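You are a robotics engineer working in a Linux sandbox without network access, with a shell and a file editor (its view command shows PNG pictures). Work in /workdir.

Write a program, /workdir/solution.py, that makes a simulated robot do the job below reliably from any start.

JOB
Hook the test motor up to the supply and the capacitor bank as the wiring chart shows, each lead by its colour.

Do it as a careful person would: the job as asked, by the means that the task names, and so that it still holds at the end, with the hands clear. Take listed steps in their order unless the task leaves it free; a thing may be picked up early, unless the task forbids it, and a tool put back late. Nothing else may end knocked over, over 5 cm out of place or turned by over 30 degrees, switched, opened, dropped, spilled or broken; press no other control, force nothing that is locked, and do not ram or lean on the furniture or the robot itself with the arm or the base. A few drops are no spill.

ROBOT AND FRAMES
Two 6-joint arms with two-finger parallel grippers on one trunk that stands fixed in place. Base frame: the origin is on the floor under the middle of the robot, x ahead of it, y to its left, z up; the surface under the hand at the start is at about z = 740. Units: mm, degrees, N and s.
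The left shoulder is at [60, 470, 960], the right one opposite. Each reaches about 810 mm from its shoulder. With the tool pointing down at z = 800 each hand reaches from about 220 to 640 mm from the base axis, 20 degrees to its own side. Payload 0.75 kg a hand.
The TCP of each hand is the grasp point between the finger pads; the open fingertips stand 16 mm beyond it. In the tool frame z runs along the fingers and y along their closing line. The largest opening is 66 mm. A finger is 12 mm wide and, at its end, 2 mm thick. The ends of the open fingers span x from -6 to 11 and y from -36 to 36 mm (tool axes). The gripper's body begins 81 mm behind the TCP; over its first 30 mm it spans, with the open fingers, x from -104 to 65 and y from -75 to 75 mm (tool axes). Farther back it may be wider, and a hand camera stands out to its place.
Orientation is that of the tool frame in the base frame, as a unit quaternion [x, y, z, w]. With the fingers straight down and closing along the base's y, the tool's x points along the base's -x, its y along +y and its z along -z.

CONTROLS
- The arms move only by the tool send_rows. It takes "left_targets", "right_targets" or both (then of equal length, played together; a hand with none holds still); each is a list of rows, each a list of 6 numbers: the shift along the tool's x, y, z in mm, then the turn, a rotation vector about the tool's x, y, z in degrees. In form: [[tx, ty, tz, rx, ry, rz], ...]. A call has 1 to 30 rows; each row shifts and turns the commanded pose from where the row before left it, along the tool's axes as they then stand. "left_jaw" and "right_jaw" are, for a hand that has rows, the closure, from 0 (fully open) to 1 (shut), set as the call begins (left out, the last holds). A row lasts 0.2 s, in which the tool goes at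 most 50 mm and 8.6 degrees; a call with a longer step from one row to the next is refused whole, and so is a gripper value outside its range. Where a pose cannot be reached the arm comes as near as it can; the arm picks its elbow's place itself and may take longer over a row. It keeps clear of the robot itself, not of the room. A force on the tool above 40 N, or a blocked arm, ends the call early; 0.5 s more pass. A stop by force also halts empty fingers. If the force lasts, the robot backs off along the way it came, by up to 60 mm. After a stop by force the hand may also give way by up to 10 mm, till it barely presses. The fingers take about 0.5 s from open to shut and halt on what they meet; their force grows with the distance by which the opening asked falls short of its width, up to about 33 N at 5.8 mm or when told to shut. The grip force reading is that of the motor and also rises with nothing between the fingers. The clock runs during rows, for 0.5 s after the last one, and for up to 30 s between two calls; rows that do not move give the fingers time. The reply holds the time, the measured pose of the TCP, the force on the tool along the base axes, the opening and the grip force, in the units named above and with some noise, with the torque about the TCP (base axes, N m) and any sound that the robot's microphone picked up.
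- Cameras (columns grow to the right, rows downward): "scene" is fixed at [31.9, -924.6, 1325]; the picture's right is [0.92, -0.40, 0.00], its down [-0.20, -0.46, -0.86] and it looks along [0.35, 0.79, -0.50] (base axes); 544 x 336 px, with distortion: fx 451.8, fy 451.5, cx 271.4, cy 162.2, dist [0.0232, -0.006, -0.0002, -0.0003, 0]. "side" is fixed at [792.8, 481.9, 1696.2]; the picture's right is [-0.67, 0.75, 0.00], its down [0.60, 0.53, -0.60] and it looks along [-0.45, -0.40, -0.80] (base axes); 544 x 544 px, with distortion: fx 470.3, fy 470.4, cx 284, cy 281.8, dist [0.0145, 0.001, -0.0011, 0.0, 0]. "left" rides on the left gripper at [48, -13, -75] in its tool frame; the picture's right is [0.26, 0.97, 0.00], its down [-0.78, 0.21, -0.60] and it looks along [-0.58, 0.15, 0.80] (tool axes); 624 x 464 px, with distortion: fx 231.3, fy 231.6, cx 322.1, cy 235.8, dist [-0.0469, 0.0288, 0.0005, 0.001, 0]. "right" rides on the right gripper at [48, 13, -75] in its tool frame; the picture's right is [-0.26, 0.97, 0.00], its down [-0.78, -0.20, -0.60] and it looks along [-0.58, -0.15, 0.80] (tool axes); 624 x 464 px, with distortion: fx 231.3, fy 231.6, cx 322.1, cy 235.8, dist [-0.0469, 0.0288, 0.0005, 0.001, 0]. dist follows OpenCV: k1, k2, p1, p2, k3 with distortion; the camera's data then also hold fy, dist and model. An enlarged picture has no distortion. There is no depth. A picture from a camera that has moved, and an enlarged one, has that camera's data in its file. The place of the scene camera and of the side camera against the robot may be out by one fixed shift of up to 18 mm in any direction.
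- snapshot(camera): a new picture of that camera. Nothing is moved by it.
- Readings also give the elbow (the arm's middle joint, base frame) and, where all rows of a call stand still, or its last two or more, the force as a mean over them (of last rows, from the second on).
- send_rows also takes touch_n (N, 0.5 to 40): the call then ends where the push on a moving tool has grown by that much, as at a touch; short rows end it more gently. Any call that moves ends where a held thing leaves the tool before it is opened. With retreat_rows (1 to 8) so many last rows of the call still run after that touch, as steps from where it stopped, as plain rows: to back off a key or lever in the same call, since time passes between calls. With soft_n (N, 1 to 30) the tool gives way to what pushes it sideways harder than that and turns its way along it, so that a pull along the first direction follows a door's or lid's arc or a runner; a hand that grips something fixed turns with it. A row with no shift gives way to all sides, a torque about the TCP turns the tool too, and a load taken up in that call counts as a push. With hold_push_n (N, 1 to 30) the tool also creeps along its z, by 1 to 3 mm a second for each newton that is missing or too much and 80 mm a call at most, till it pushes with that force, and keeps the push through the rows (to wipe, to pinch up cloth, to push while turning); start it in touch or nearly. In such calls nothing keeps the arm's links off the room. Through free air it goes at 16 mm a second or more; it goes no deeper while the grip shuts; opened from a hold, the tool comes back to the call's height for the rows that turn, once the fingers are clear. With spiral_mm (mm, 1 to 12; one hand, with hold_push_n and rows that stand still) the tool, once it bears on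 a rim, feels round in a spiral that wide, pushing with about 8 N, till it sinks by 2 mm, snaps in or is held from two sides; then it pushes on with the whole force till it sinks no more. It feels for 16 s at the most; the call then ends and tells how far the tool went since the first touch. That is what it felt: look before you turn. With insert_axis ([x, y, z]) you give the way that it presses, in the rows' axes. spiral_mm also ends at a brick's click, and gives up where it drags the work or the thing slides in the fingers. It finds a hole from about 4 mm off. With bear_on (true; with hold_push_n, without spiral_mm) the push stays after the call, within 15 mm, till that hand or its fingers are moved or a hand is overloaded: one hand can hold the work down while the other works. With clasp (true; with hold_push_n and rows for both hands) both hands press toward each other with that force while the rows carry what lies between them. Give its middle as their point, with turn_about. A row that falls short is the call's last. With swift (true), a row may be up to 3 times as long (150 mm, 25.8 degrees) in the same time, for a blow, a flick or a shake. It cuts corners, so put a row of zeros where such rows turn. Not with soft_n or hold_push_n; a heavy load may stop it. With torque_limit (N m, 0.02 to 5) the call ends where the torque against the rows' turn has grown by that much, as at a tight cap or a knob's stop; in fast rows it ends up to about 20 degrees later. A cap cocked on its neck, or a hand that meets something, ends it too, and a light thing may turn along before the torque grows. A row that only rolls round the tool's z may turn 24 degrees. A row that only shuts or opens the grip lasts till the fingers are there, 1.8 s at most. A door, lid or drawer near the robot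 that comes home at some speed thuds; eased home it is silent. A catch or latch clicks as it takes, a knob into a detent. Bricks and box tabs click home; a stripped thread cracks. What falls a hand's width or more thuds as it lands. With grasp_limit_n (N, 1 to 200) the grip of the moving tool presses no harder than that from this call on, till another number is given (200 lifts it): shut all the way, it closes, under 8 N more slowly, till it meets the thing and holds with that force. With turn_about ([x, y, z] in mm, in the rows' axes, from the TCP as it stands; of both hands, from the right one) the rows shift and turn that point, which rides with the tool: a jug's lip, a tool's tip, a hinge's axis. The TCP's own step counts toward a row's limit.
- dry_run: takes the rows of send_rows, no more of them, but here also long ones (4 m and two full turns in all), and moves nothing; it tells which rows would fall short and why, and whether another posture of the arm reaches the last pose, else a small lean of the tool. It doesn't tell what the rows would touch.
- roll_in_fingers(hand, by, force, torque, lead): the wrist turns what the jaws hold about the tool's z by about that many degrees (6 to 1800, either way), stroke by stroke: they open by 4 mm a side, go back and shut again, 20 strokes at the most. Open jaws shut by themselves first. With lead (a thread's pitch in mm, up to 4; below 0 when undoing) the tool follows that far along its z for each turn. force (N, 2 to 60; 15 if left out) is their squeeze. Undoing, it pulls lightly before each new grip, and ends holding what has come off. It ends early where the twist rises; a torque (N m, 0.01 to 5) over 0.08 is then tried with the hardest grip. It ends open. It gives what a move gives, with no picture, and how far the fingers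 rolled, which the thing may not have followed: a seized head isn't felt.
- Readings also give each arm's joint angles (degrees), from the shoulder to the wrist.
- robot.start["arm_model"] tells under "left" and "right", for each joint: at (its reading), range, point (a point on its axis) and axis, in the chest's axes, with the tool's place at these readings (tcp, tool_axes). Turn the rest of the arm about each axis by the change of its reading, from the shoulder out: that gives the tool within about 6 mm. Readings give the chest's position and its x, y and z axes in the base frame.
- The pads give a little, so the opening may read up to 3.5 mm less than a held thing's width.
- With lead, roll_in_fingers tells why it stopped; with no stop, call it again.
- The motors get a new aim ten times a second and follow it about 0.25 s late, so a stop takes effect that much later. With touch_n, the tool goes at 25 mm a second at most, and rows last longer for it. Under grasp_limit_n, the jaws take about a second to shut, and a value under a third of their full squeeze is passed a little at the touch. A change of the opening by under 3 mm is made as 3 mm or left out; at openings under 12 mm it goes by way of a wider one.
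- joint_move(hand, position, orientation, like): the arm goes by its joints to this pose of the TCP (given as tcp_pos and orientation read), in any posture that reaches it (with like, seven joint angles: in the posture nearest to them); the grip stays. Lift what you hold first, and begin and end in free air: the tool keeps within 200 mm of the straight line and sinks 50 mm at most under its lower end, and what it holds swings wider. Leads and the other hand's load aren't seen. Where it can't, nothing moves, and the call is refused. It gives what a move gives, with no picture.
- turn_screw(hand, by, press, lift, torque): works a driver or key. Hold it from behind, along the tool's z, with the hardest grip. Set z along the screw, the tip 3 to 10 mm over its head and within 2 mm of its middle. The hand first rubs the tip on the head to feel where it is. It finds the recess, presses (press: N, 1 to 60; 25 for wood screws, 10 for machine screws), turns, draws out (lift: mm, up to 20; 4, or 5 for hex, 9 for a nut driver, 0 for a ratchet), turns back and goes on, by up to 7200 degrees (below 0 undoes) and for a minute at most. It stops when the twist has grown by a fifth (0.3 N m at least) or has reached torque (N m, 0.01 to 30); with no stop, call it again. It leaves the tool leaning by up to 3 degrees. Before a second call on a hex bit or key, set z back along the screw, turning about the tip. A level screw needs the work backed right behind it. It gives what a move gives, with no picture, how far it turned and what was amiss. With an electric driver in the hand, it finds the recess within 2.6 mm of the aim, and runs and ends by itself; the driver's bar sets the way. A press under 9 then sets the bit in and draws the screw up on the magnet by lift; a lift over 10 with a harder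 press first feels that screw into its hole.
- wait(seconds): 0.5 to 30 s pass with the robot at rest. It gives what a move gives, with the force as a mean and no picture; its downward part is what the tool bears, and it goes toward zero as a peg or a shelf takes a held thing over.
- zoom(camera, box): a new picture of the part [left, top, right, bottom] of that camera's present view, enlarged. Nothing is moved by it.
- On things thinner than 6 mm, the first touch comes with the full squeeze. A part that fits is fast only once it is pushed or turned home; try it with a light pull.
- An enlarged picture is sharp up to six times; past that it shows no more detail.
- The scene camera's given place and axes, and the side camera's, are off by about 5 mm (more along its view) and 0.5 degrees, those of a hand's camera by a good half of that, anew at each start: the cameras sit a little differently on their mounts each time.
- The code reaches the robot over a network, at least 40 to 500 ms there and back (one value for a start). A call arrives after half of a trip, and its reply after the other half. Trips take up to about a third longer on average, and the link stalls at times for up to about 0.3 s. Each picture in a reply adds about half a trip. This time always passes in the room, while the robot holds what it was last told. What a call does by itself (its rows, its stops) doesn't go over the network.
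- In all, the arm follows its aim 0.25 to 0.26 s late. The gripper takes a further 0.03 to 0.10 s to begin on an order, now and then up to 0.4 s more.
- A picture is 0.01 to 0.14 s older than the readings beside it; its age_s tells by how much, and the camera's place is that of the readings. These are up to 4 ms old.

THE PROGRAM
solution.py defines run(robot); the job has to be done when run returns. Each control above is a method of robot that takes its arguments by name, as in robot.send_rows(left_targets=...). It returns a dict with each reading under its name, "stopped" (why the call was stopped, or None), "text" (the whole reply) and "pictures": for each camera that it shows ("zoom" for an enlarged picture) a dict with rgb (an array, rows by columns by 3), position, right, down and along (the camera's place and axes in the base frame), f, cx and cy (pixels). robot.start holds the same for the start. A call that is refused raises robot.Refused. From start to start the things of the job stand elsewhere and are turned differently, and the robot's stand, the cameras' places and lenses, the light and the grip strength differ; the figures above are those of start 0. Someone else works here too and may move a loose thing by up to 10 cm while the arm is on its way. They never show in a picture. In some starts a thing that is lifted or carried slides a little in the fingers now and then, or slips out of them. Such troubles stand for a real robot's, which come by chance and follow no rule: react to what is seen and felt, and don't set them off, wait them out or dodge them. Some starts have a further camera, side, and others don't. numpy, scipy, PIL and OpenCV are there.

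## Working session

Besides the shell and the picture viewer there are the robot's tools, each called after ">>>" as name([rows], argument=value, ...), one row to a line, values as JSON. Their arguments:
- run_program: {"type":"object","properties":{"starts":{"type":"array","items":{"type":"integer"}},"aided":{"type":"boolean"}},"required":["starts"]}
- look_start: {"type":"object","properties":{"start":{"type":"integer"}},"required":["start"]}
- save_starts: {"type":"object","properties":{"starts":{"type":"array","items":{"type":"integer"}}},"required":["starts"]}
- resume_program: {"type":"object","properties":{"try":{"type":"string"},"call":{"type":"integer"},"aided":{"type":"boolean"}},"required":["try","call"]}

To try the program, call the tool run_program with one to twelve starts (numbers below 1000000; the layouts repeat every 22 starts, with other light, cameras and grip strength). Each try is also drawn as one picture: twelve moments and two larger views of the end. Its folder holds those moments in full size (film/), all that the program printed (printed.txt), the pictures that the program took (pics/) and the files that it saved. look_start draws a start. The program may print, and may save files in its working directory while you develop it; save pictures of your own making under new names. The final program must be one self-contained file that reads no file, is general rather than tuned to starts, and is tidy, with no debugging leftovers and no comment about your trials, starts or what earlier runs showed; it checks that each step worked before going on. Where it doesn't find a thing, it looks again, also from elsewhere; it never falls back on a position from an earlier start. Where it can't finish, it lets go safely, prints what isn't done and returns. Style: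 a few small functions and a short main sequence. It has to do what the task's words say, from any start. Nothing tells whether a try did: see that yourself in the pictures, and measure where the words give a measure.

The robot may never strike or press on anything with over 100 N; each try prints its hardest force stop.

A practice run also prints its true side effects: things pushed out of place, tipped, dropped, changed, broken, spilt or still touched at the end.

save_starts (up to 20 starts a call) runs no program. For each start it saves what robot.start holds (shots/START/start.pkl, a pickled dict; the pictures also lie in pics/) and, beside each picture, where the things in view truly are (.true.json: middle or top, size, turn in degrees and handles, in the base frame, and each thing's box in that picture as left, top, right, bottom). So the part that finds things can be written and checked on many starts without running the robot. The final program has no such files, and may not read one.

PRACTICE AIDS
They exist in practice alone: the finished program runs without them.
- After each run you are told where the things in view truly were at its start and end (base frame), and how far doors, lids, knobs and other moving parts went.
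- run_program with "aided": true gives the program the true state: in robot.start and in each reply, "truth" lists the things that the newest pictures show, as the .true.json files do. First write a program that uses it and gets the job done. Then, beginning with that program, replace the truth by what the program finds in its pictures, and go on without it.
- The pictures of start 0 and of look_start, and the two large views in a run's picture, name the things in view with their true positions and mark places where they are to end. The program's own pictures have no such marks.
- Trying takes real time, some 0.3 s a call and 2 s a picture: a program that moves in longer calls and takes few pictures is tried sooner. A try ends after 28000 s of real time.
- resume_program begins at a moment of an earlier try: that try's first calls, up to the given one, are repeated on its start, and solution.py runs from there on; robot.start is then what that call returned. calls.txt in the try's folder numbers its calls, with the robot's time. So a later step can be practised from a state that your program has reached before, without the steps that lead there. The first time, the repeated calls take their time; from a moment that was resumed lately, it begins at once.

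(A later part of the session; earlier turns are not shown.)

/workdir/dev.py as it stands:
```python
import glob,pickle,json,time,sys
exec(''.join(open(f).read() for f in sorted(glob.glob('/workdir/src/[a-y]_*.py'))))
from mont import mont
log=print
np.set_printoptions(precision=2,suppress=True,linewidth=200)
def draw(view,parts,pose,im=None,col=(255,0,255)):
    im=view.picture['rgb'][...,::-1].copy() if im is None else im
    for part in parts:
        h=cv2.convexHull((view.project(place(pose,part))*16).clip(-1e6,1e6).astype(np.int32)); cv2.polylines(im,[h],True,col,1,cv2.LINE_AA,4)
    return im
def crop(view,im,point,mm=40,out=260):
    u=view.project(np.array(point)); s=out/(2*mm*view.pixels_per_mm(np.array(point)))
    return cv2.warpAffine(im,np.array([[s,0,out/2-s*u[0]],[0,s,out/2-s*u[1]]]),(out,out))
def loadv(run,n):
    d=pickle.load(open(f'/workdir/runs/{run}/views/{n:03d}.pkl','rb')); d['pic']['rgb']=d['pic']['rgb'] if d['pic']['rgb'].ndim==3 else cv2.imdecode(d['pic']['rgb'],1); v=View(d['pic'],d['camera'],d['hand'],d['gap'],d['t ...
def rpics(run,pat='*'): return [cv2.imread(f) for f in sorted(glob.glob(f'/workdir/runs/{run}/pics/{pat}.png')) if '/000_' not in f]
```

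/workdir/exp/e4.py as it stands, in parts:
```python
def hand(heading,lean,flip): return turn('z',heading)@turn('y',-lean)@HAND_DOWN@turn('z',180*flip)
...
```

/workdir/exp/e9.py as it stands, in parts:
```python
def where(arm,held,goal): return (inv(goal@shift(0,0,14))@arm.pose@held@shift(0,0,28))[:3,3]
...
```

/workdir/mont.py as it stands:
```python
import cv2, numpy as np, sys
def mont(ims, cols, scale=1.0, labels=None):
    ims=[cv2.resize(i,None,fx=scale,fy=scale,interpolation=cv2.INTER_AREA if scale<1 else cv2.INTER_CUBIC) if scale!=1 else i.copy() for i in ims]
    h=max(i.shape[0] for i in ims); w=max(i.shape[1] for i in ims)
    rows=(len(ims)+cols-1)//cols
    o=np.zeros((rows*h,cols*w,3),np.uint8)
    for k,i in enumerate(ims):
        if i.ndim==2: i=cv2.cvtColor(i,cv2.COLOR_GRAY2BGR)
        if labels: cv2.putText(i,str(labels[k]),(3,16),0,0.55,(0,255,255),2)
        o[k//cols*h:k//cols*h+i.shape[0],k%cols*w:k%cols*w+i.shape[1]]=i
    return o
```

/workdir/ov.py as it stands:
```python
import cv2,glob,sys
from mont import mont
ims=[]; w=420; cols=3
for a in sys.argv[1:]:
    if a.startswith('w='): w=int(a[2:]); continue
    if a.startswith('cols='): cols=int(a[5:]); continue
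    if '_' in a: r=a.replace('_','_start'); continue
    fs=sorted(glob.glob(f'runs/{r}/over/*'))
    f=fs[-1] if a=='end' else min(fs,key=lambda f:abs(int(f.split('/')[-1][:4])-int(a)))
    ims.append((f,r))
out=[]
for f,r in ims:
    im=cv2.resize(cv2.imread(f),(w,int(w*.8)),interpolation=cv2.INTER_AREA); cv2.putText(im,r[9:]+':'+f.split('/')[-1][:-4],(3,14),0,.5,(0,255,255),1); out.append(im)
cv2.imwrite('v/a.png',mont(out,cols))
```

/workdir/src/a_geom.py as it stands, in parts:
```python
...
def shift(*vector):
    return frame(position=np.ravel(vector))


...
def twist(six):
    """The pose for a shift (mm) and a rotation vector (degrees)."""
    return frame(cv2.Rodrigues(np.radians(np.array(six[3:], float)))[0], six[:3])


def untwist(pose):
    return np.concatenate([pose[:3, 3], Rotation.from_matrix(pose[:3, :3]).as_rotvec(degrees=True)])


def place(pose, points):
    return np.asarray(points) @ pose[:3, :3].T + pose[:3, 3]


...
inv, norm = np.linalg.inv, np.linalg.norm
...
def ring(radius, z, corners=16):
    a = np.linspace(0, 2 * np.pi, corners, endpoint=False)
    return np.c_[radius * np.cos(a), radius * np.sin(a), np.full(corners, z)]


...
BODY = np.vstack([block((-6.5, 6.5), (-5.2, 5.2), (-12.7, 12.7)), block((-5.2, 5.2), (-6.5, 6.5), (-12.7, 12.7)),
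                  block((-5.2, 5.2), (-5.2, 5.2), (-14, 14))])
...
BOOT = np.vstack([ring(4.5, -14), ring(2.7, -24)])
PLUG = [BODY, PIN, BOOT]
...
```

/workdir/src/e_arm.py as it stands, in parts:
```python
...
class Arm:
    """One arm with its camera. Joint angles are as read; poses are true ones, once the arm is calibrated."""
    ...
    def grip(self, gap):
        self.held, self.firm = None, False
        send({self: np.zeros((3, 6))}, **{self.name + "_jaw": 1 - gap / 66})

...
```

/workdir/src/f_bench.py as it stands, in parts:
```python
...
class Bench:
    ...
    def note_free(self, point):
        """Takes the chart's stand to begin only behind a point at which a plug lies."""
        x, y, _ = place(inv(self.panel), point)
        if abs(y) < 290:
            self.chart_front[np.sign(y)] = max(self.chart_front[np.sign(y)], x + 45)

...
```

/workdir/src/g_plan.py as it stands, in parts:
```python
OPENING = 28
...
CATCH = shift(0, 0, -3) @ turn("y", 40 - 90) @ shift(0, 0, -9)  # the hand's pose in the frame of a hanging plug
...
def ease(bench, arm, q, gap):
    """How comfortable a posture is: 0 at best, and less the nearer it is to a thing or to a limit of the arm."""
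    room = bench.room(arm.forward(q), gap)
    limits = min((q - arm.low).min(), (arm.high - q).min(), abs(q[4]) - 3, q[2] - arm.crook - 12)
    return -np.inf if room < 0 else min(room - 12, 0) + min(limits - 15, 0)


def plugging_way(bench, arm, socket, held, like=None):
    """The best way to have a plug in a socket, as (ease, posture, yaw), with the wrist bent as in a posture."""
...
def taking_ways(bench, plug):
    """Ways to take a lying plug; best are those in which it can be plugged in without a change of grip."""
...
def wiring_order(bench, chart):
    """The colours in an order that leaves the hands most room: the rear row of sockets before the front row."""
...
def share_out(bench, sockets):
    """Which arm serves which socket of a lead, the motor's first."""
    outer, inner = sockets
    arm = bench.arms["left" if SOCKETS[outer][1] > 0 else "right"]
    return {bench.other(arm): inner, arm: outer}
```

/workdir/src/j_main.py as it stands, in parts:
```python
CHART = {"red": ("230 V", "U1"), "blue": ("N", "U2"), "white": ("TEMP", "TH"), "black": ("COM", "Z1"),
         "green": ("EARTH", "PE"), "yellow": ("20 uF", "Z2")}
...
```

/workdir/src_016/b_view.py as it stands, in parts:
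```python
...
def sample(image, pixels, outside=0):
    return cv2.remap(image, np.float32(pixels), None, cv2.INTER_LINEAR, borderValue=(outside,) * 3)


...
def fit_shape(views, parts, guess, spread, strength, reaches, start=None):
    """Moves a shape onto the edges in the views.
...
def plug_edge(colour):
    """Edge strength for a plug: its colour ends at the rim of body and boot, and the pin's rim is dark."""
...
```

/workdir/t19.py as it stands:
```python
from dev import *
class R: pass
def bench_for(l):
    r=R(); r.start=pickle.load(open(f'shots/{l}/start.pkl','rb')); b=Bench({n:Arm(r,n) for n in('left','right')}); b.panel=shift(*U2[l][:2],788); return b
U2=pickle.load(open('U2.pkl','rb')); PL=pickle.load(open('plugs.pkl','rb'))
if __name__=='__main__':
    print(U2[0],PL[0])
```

View /workdir/v/a.png

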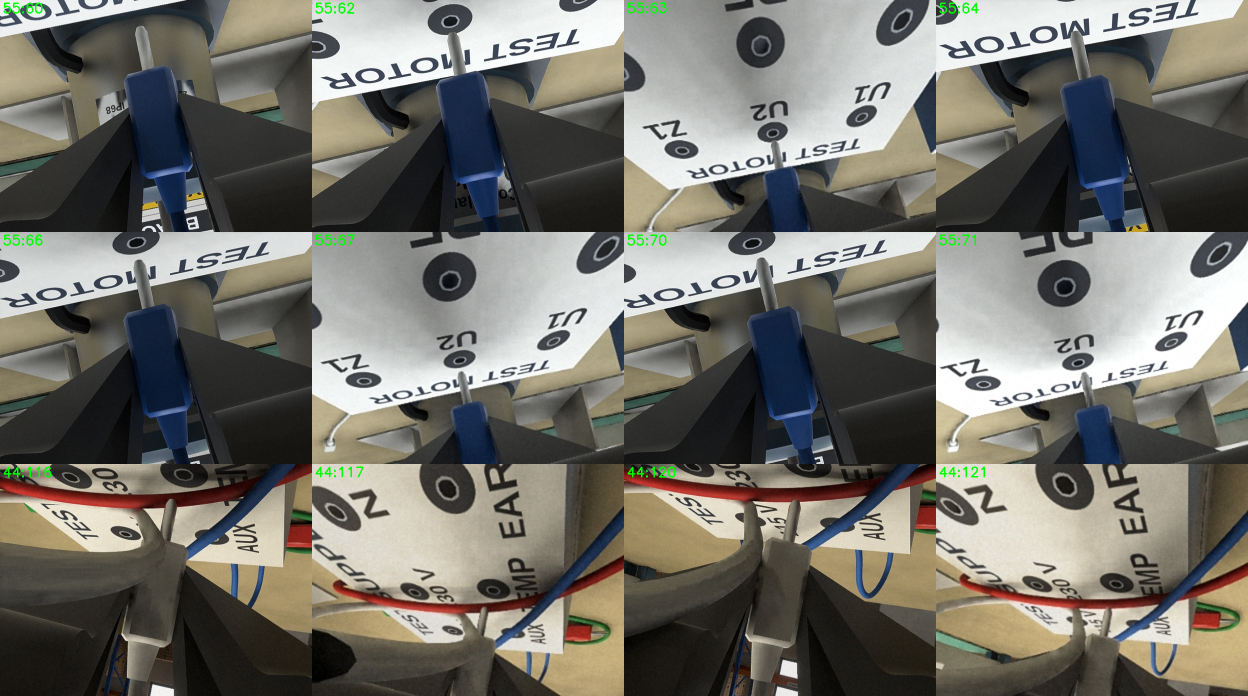

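```bash
cd /workdir && sed -n '/CHECKPOINT blue call 285/,/CHECKPOINT black call 343/p' runs/020_start55/log.txt | cut -c1-110 | grep -v "aim\|press"; cat > t36.py <<'E'
from dev import *
run='020_start55'; ims=[]
for n in (60,62,66,70):
    v=loadv(run,n); v.hidden[:]=0
    guess=v.hand@inv(CATCH)
    for st in ((0,0),(4,0),(-4,0)):
        pose,sh=fit_shape([v],PLUG,guess,(6,1.5,6,1.5,7,1.5),plug_edge('blue'),(3,1.5,.8,.5,.3,.3),guess@shift(st[0],0,st[1]))
        print(n,untwist(inv(guess)@pose),sh,place(inv(guess)@pose,(0,0,28)))
    ims.append(draw(v,PLUG,pose))
cv2.imwrite('v/a.png',mont(ims,2))
E
python3 t36.py
```

```text
CHECKPOINT blue call 285 clock 512.4 view 75
  carry U2 [ 61.2  22.8 101.2  69.   14.  -67.8] [ 70.9  51.8  71.2 -64.9  46.  103.7] 10 -0.62
  held 75 [ 0.1  0.1 -1.5  0.2 -0.7 -1.1] [0.9 0.4 1. ] 12.0
  held 77 [ 0.7  0.1 -0.  -0.5  1.9  0. ] [0.8 0.4 1. ] 12.0
  over [ 2.2 -0.  -1.   0.1  0.3 -0.1] 527.6
  .. the right tool went since the first touch: [-1.4, -7.5, -1.2]
  felt [ 2.9 -5.4  1.  -1.8 -2.1 -0.6] [-0.6  1.   9.9] 545.1 
  unload [  3.1 -11.1   0.5   0.4   0.5   0.2] [ 0.1 -0.   0.3]
  held 79 [-0.4 -0.1 -0.7  1.1  3.5  0.6] [0.7 0.5 1. ] 12.0
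  held 81 [ 0.4  0.2 -0.3 -0.4  2.7  0.9] [0.7 0.4 1. ] 12.0
  over [-0.4 -0.2 -3.3 -0.1  0.1  0.2] 561.3
  !! stopped send_rows  it sank and bears again, or is held from two sides; the com plug_in
  .. the right tool went since the first touch: [-0.2, 0.8, -5.1]
  felt [-3.  -0.   9.7  0.9 -0.9  0.3] [-2.4 -5.1  9.5] 568.4 
  unload [-2.1 -0.4 13.8 -0.2  0.3  0.2] [ 1.5 -2.7 -0.1]
 seated U2
CHECKPOINT blue call 321 clock 590.3 view 83
  carry N [ 38.8   7.  135.4  78.4 -45.2 -31. ] [ 59.5  27.6 125.1  77.8 -44.9 -30.9] 0 0.0
  held 83 [-1.4 -0.2  0.7  2.5 -7.5 -0.3] [0.6 0.8 1. ] 12.0
  held 85 [-0.1  0.2  0.1 -0.7 -0.4 -1.4] [0.5 0.5 1. ] 12.0
  over [ 0.6  0.2 -2.3 -0.   0.2 -0.1] 600.8
  .. the left tool went since the first touch: [1.3, -0.2, -4.7]
  felt [-1.8 -0.4 11.3 -0.1  0.1  0.5] [-0.1  1.5  9.7] 618.7 
  unload [-1.6 -0.2 15.1 -0.   0.4 -0.1] [-2.5 -0.1  1.3]
 seated N
  !! stopped send_rows  the force on the tool passed its limit at 40 N (the reading move
 setback stopped in row 4 (left hand): the force on the tool passed its limit at 40 N (the readings are from a
  !! stopped send_rows  the force on the tool passed its limit at 40 N (the reading move
 setback in recovery stopped in row 5 (left hand): the force on the tool passed its limit at 40 N (the reading
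CHECKPOINT black call 343 clock 634.4 view 87
60 [ 0.56  0.22  1.45  1.68 -5.09  0.11] [0.58 0.17 0.96] [-1.92 -0.6  29.32]
60 [ 0.52  0.23  1.47  1.57 -5.47  0.14] [0.63 0.13 1.  ] [-2.15 -0.53 29.33]
60 [ 0.71  0.26  1.48  2.1  -8.09  0.52] [0.66 0.15 0.88] [-3.23 -0.78 29.18]
62 [ 1.24  0.34  1.34  0.89 -2.39  0.81] [0.68 0.42 0.88] [ 0.08 -0.1  29.32]
62 [ 1.24  0.34  1.34  0.89 -2.42  0.8 ] [0.66 0.42 0.88] [ 0.07 -0.1  29.31]
62 [ 1.24  0.34  1.34  0.88 -2.37  0.81] [0.66 0.42 0.88] [ 0.09 -0.1  29.32]
66 [1.28 0.35 0.45 0.16 7.93 0.19] [0.63 0.43 0.79] [ 5.14  0.28 28.18]
66 [1.29 0.36 0.45 0.14 7.96 0.16] [0.63 0.39 0.79] [ 5.16  0.29 28.18]
66 [ 0.62  0.23  0.53  1.15  3.06 -0.35] [0.63 0.35 0.88] [ 2.12 -0.34 28.49]
70 [-0.21  0.16 -0.22  0.54  9.12 -0.53] [0.56 0.32 0.74] [ 4.22 -0.12 27.43]
70 [-1.23  0.08 -0.05  1.29  3.4  -0.43] [0.57 0.32 0.75] [ 0.43 -0.55 27.89]
70 [-1.1   0.1  -0.07  1.14  4.45 -0.43] [0.53 0.32 0.67] [ 1.07 -0.46 27.84]
```

View /workdir/v/a.png

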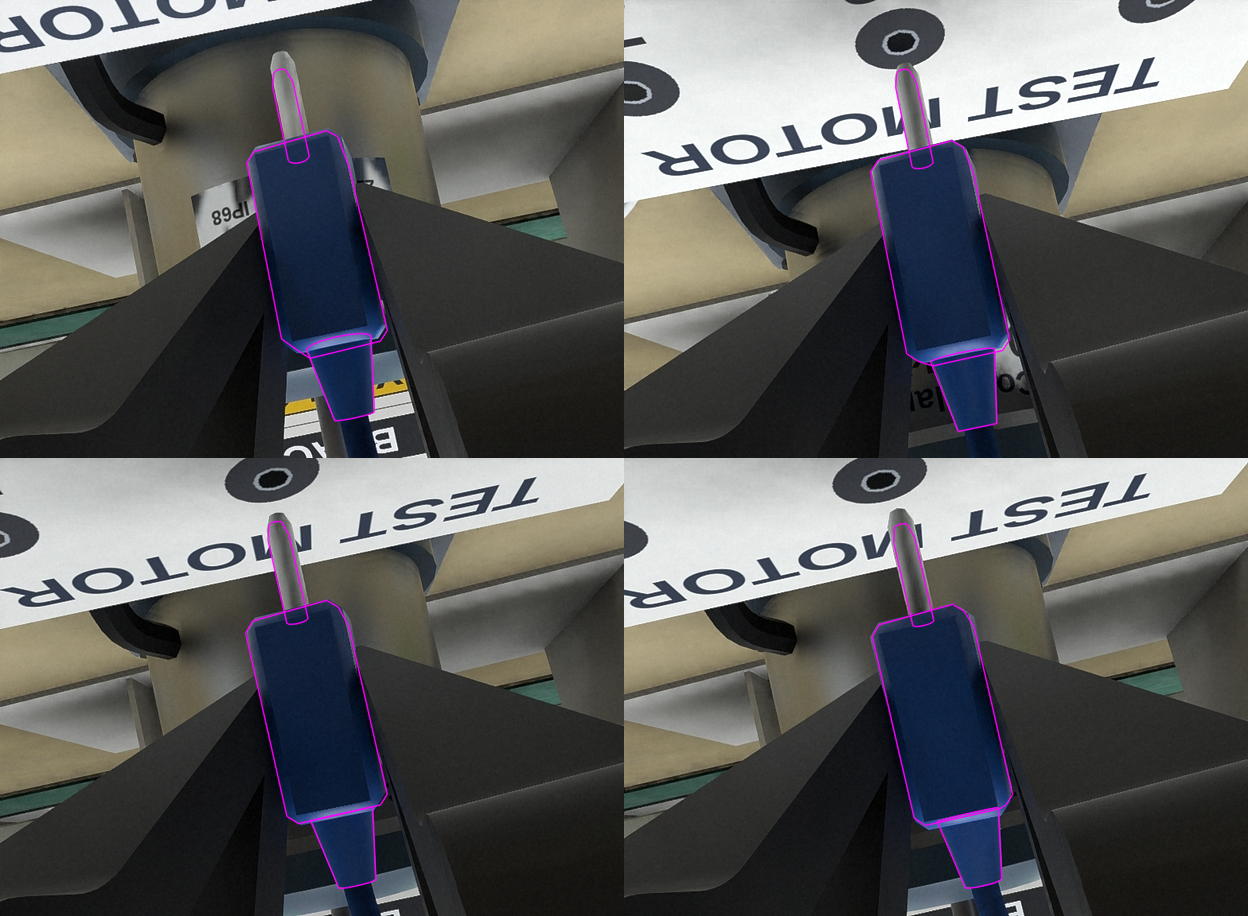

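```bash
cd /workdir
cat > t37.py <<'E'
from t19 import *
import builtins
orig=Arm.postures
def normal(s,p,margin=4): return [q for q in orig(s,p,margin) if q[4]>0]
for l in range(22):
    b=bench_for(l); row=[]
    Arm.postures=orig; order=wiring_order(b,CHART)
    for c in order:
        for arm,s in share_out(b,CHART[c]).items():
            Arm.postures=orig; a=plugging_way(b,arm,s,inv(CATCH)); Arm.postures=normal; n=plugging_way(b,arm,s,inv(CATCH))
            if n[0]<-12: row.append('%s %.0f/%.0f(y%s)'%(s,a[0],n[0],n[2]))
            b.filled[s]=0
    print(l,np.round(U2[l][:2]),*row)
E
python3 t37.py; cat > t38.py <<'E'
from t19 import *
for l in range(22):
    b=bench_for(l); row=[]
    for c in CHART:
        P=[p for k,p in PL[l] if k==c]
        for p in P: b.note_free(p[:3,3])
        W=[w for p in P for w in taking_ways(b,p)]
        if not W: continue
        def sc(w): return ease(b,w.arm,w.posture,OPENING)-(abs(w.grip[1])+abs(w.grip[2]))/3+((w.grip[0]-35)/2 if w.grip[0]>=28 and w.grip[3]==0 else -18-abs(w.grip[0]-15)/8)
        a=max(W,key=sc); n=max([w for w in W if w.posture[4]>0 and w.grip[3]==0],key=sc)
        if sc(n)<-10: row.append('%s %.0f%s/%.0f%s'%(c,sc(a),a.grip,sc(n),n.grip))
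    print(l,*row)
E
python3 t38.py
```

```text
0 [337. -36.] TH -12/-15(y70) PE -13/-16(y70) EARTH -14/-14(y60) Z2 -inf/-inf(yNone)
1 [383. -61.]
2 [393.  60.]
3 [ 392. -106.]
4 [513. -58.]
5 [439. -32.]
6 [455.  99.]
7 [441.  -2.]
8 [446. 102.]
9 [354.  67.]
10 [403.  17.]
11 [414.  49.]
12 [462.  74.]
13 [497.  41.]
14 [515.  -0.]
15 [457.  22.]
16 [389. -59.]
17 [504.  47.]
18 [395. -60.]
19 [442. -34.]
20 [433. -10.]
21 [391.  64.]
0
1
2 green -12(28, 0, 0, 0)/-12(28, 0, 0, 0)
3 white -18(15, 0, 0, 0)/-18(15, 0, 0, 0) black -12(28, 0, 12, 0)/-12(28, 0, 12, 0) green -22(15, 0, 0, 0)/-22(15, 0, 0, 0)
4 green -21(0, 0, 0, 180)/-22(0, 0, 0, 0) yellow -22(15, 0, 12, 0)/-22(15, 0, 12, 0)
5 white -18(15, 0, 0, 0)/-18(15, 0, 0, 0) green -18(15, 0, 0, 0)/-18(15, 0, 0, 0)
6 green -19(15, 0, 0, 0)/-19(15, 0, 0, 0)
7
8 white -25(35, 0, 12, 180)/-35(15, 0, 26, 0)
9 white -18(15, 0, 0, 0)/-18(15, 0, 0, 0) green -12(28, 0, 0, 0)/-12(28, 0, 0, 0)
10 green -18(15, 0, 0, 0)/-18(15, 0, 0, 0)
11 white -14(35, 0, 26, 0)/-14(35, 0, 26, 0) green -18(15, 0, 0, 0)/-18(15, 0, 0, 0)
12
13 green -24(28, 0, -12, 180)/-24(15, 0, -12, 0)
14
15 white -18(15, 0, 0, 0)/-18(15, 0, 0, 0) green -21(0, 0, 0, 180)/-22(15, 0, -12, 0)
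16
17
18 white -18(15, 0, 0, 0)/-18(15, 0, 0, 0)
19 white -13(35, 0, 26, 0)/-13(35, 0, 26, 0) green -13(28, 0, -26, 0)/-13(28, 0, -26, 0)
20
21
```

```bash
cd /workdir && python3 ov.py 020_55 342 end 020_50 316 020_44 470 w=620 cols=2
```

```text
(no output)
```

View /workdir/v/a.png

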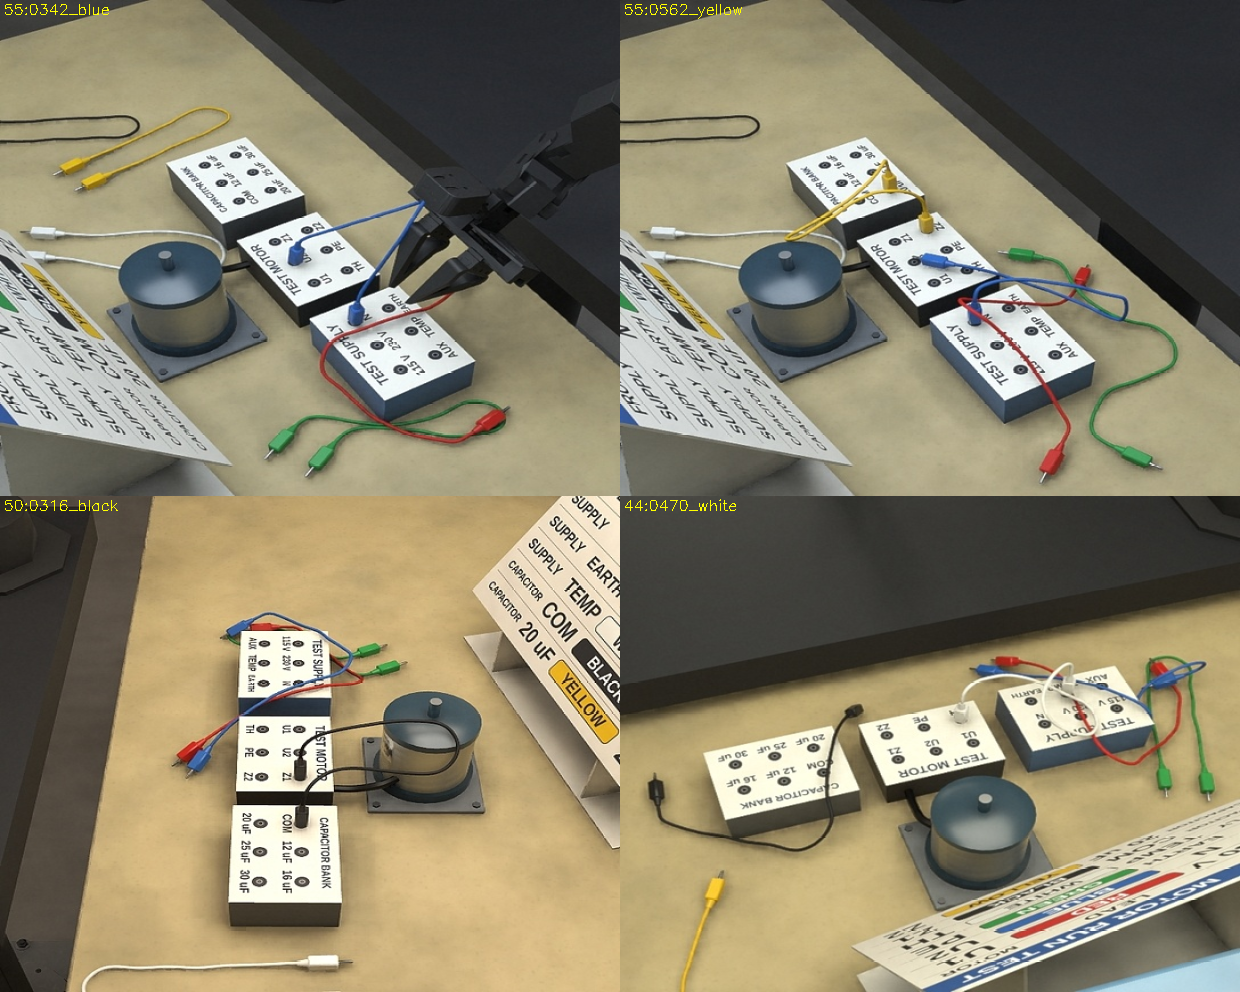

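```bash
cd /workdir && cat > t39.py <<'E'
"""collect (views, true tip in hand frame) from seated plugs"""
from dev import *
import re,os
def nums(s): return np.array(re.findall(r'-?\d+\.?\d*',s),float)
data=[]
for run in sorted(glob.glob('runs/020_start*')):
    held=None
    for l in open(run+'/log.txt'):
        if l.startswith('CHECKPOINT'):
            w=l.split(); colour=w[1]; cp=pickle.load(open(f'{run}/cp_{w[3]}.pkl','rb')); held=None; vs=[]; carrying=False
        elif l.startswith('  carry'): carrying=True
        elif l.startswith('  held') and carrying:
            x=nums(l); n=int(x[0]); ch=x[1:7]; sh=x[7:10]; v=loadv(run[5:],n)
            if held is None: held=cp[2][v.d['arm']]['held']; first=held
            if sh@(1,.4,.5)>=.7: held=held@twist(ch*(1 if np.abs(ch/(2,1,1,3,5,3)).max()>1 else .6))
            vs.append(n)
        elif l.startswith('  felt'): felt=nums(l)[:3]
        elif l.startswith('  unload'): un=nums(l)[:3]
        elif l.startswith(' seated'):
            true=place(held,np.array([0,0,28])-(un-(0,0,14)))
            data.append((run[5:],colour,vs[-2:],first,held,true)); print(run[5:],colour,vs[-2:],l.strip(),place(inv(first),true),place(inv(held),true),felt)
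pickle.dump(data,open('tips.pkl','wb'))
E
python3 t39.py
cat > t40.py <<'E'
from dev import *
data=pickle.load(open('tips.pkl','rb'))
PIN2=np.vstack([ring(2,14),ring(2,26),ring(1.2,28)])
def edge2(colour):
    base=plug_edge(colour)
    def strength(view,lines,pieces):
        change=norm(ndimage.gaussian_filter1d(sample(view.tones,lines),1.5,axis=1,order=1)*(1,1,.5),axis=2)
        rim=np.minimum(change,0.02+change/4)/0.008
        return np.where(pieces[:,None]==1,rim,base(view,lines,pieces))
    return strength
ims=[];E=[]
for run,colour,ns,first,held,true in data:
    vs=[loadv(run,n) for n in ns]
    for v in vs:
        v.camera=inv(v.hand)@v.camera
        if colour!='black': v.hidden[:]=0
    out=[]
    for use in ([vs[0]],[vs[1]],vs):
        fits=[fit_shape(use,[BODY,PIN2,BOOT],first,(2.5,1.5,4,1.5,5,1.5),edge2(colour),(3,1.5,.8,.5,.3),first@shift(x,0,z)) for x,z in product((0,-4,4),(0,-5,5))]
        pose,sh=max(fits,key=lambda f:f[1]@(1,.6,.5)); out.append(place(inv(pose),true)-(0,0,28))
    print(run,colour,*out,sh,untwist(inv(first)@pose)); E.append(out)
    ims.append(cv2.resize(draw(vs[1],[BODY,PIN2,BOOT],pose)[:,150:470],None,fx=.8,fy=.8,interpolation=cv2.INTER_AREA))
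print(np.mean(E,0),np.std(E,0)); cv2.imwrite('v/a.png',mont(ims,5))
E
python3 t40.py
```

```text
020_start44 white [110, 112] seated TH [ 1.12  0.09 27.57] [ 0.9  0.6 27.7] [-2.1 -0.2 10.3]
020_start44 white [122, 124] seated TEMP [-1.02 -1.49 26.79] [-2.  -1.3 29.4] [1.7 1.6 8.8]
020_start44 yellow [162, 164] seated Z2 [ 0.52 -0.15 24.06] [ 0.7 -0.4 27.5] [-2.7  0.4  8.6]
020_start44 yellow [166, 168] seated 20 uF [ 0.8  -0.46 28.25] [ 0.8  0.3 28.6] [-0.9 -0.3  6.7]
020_start47 red [48, 50] seated U1 [ 1.6  -0.01 27.22] [ 1.7  0.  28.9] [-1.9 -0.3 13. ]
020_start47 red [52, 54] seated 230 V [-0.42 -0.01 28.71] [ 1.  -0.1 29. ] [-0.9  0.2 13. ]
020_start50 black [75, 77] seated Z1 [ 0.38 -1.29 27.66] [ 2.1 -1.4 27.5] [-2.3  1.   7.8]
020_start50 black [79, 81] seated COM [ 0.57  0.27 28.55] [ 1.2  0.  28.6] [-1.7  0.8  9.2]
020_start55 blue [79, 81] seated U2 [ 4.65  0.42 25.87] [ 2.1  0.4 28.2] [-3.  -0.   9.7]
020_start55 blue [83, 85] seated N [-3.5  -0.88 27.62] [ 1.6  0.2 26.9] [-1.8 -0.4 11.3]
020_start55 yellow [120, 122] seated Z2 [ 1.69  0.4  27.63] [ 0.8  0.1 27.1] [-1.1  0.1  9.9]
020_start55 yellow [124, 126] seated 20 uF [ 3.95 -1.05 29.42] [ 2.5 -0.4 28.5] [-2.7  0.2 12.8]
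020_start44 white [ 1.1   0.62 -0.41] [ 1.67  0.76 -0.5 ] [ 1.5   0.69 -0.48] [0.55 0.63 0.22] [ 0.96  0.01 -0.01  1.24 -2.78 -0.76]
020_start44 white [ 0.18 -1.57  1.47] [-0.47 -1.69  1.42] [ 0.08 -1.57  1.46] [0.74 0.38 1.  ] [ 0.63 -0.1  -2.64 -0.36 -3.37 -0.12]
020_start44 yellow [ 0.55 -0.22 -0.59] [ 1.06 -0.4  -0.55] [ 0.76 -0.3  -0.55] [0.69 0.54 0.86] [ 0.36  0.14 -3.41 -0.05 -1.24 -0.99]
020_start44 yellow [1.9  0.65 0.82] [1.14 0.67 0.68] [2.76 0.71 0.4 ] [0.63 0.5  0.46] [ 0.46 -0.09 -0.28  2.24 -4.86  1.34]
020_start47 red [3.78 0.73 0.4 ] [ 1.52 -0.25  0.99] [ 1.9  -0.06  0.78] [0.44 0.6  0.56] [-0.67  0.2  -1.53  0.33  0.74  0.16]
020_start47 red [ 1.32 -0.24  1.06] [ 1.13 -0.19  1.05] [ 1.49 -0.26  1.04] [0.57 0.56 0.83] [-0.98  0.18 -0.36 -0.12 -1.83  0.75]
020_start50 black [ 0.7  -1.25  0.11] [ 1.83 -1.43 -0.17] [ 1.56 -1.36 -0.11] [0.58 0.72 0.81] [-1.    0.26 -0.23  0.3  -0.31 -1.24]
020_start50 black [1.87 0.38 0.52] [1.8  0.38 0.52] [1.9  0.35 0.52] [0.88 0.63 0.75] [-0.54 -0.11 -0.01 -0.02 -1.58  0.54]
020_start55 blue [2.11 0.23 0.29] [4.27 0.47 0.07] [4.25 0.46 0.07] [0.54 0.71 0.96] [-0.1   0.27 -2.12  0.59  1.02 -0.29]
020_start55 blue [ 2.09 -0.47 -1.15] [ 1.41 -0.63 -1.13] [ 1.91 -0.5  -1.14] [0.54 0.26 0.91] [-0.98  0.13  0.82  1.1  -9.41 -0.91]
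020_start55 yellow [ 6.01 -0.81 -0.71] [ 0.97  0.25 -1.35] [ 0.67  0.36 -1.34] [0.37 0.54 0.42] [ 0.39  0.4   1.    0.72  1.33 -1.38]
020_start55 yellow [ 2.49 -0.32  0.56] [ 3.17 -0.28  0.46] [ 2.66 -0.31  0.54] [0.7  0.47 0.79] [-0.54 -0.15  1.13  1.34  3.66  1.24]
[[ 2.01 -0.19  0.2 ]
 [ 1.62 -0.19  0.13]
 [ 1.79 -0.15  0.1 ]] [[1.53 0.72 0.74]
 [1.12 0.74 0.84]
 [1.05 0.71 0.82]]
```

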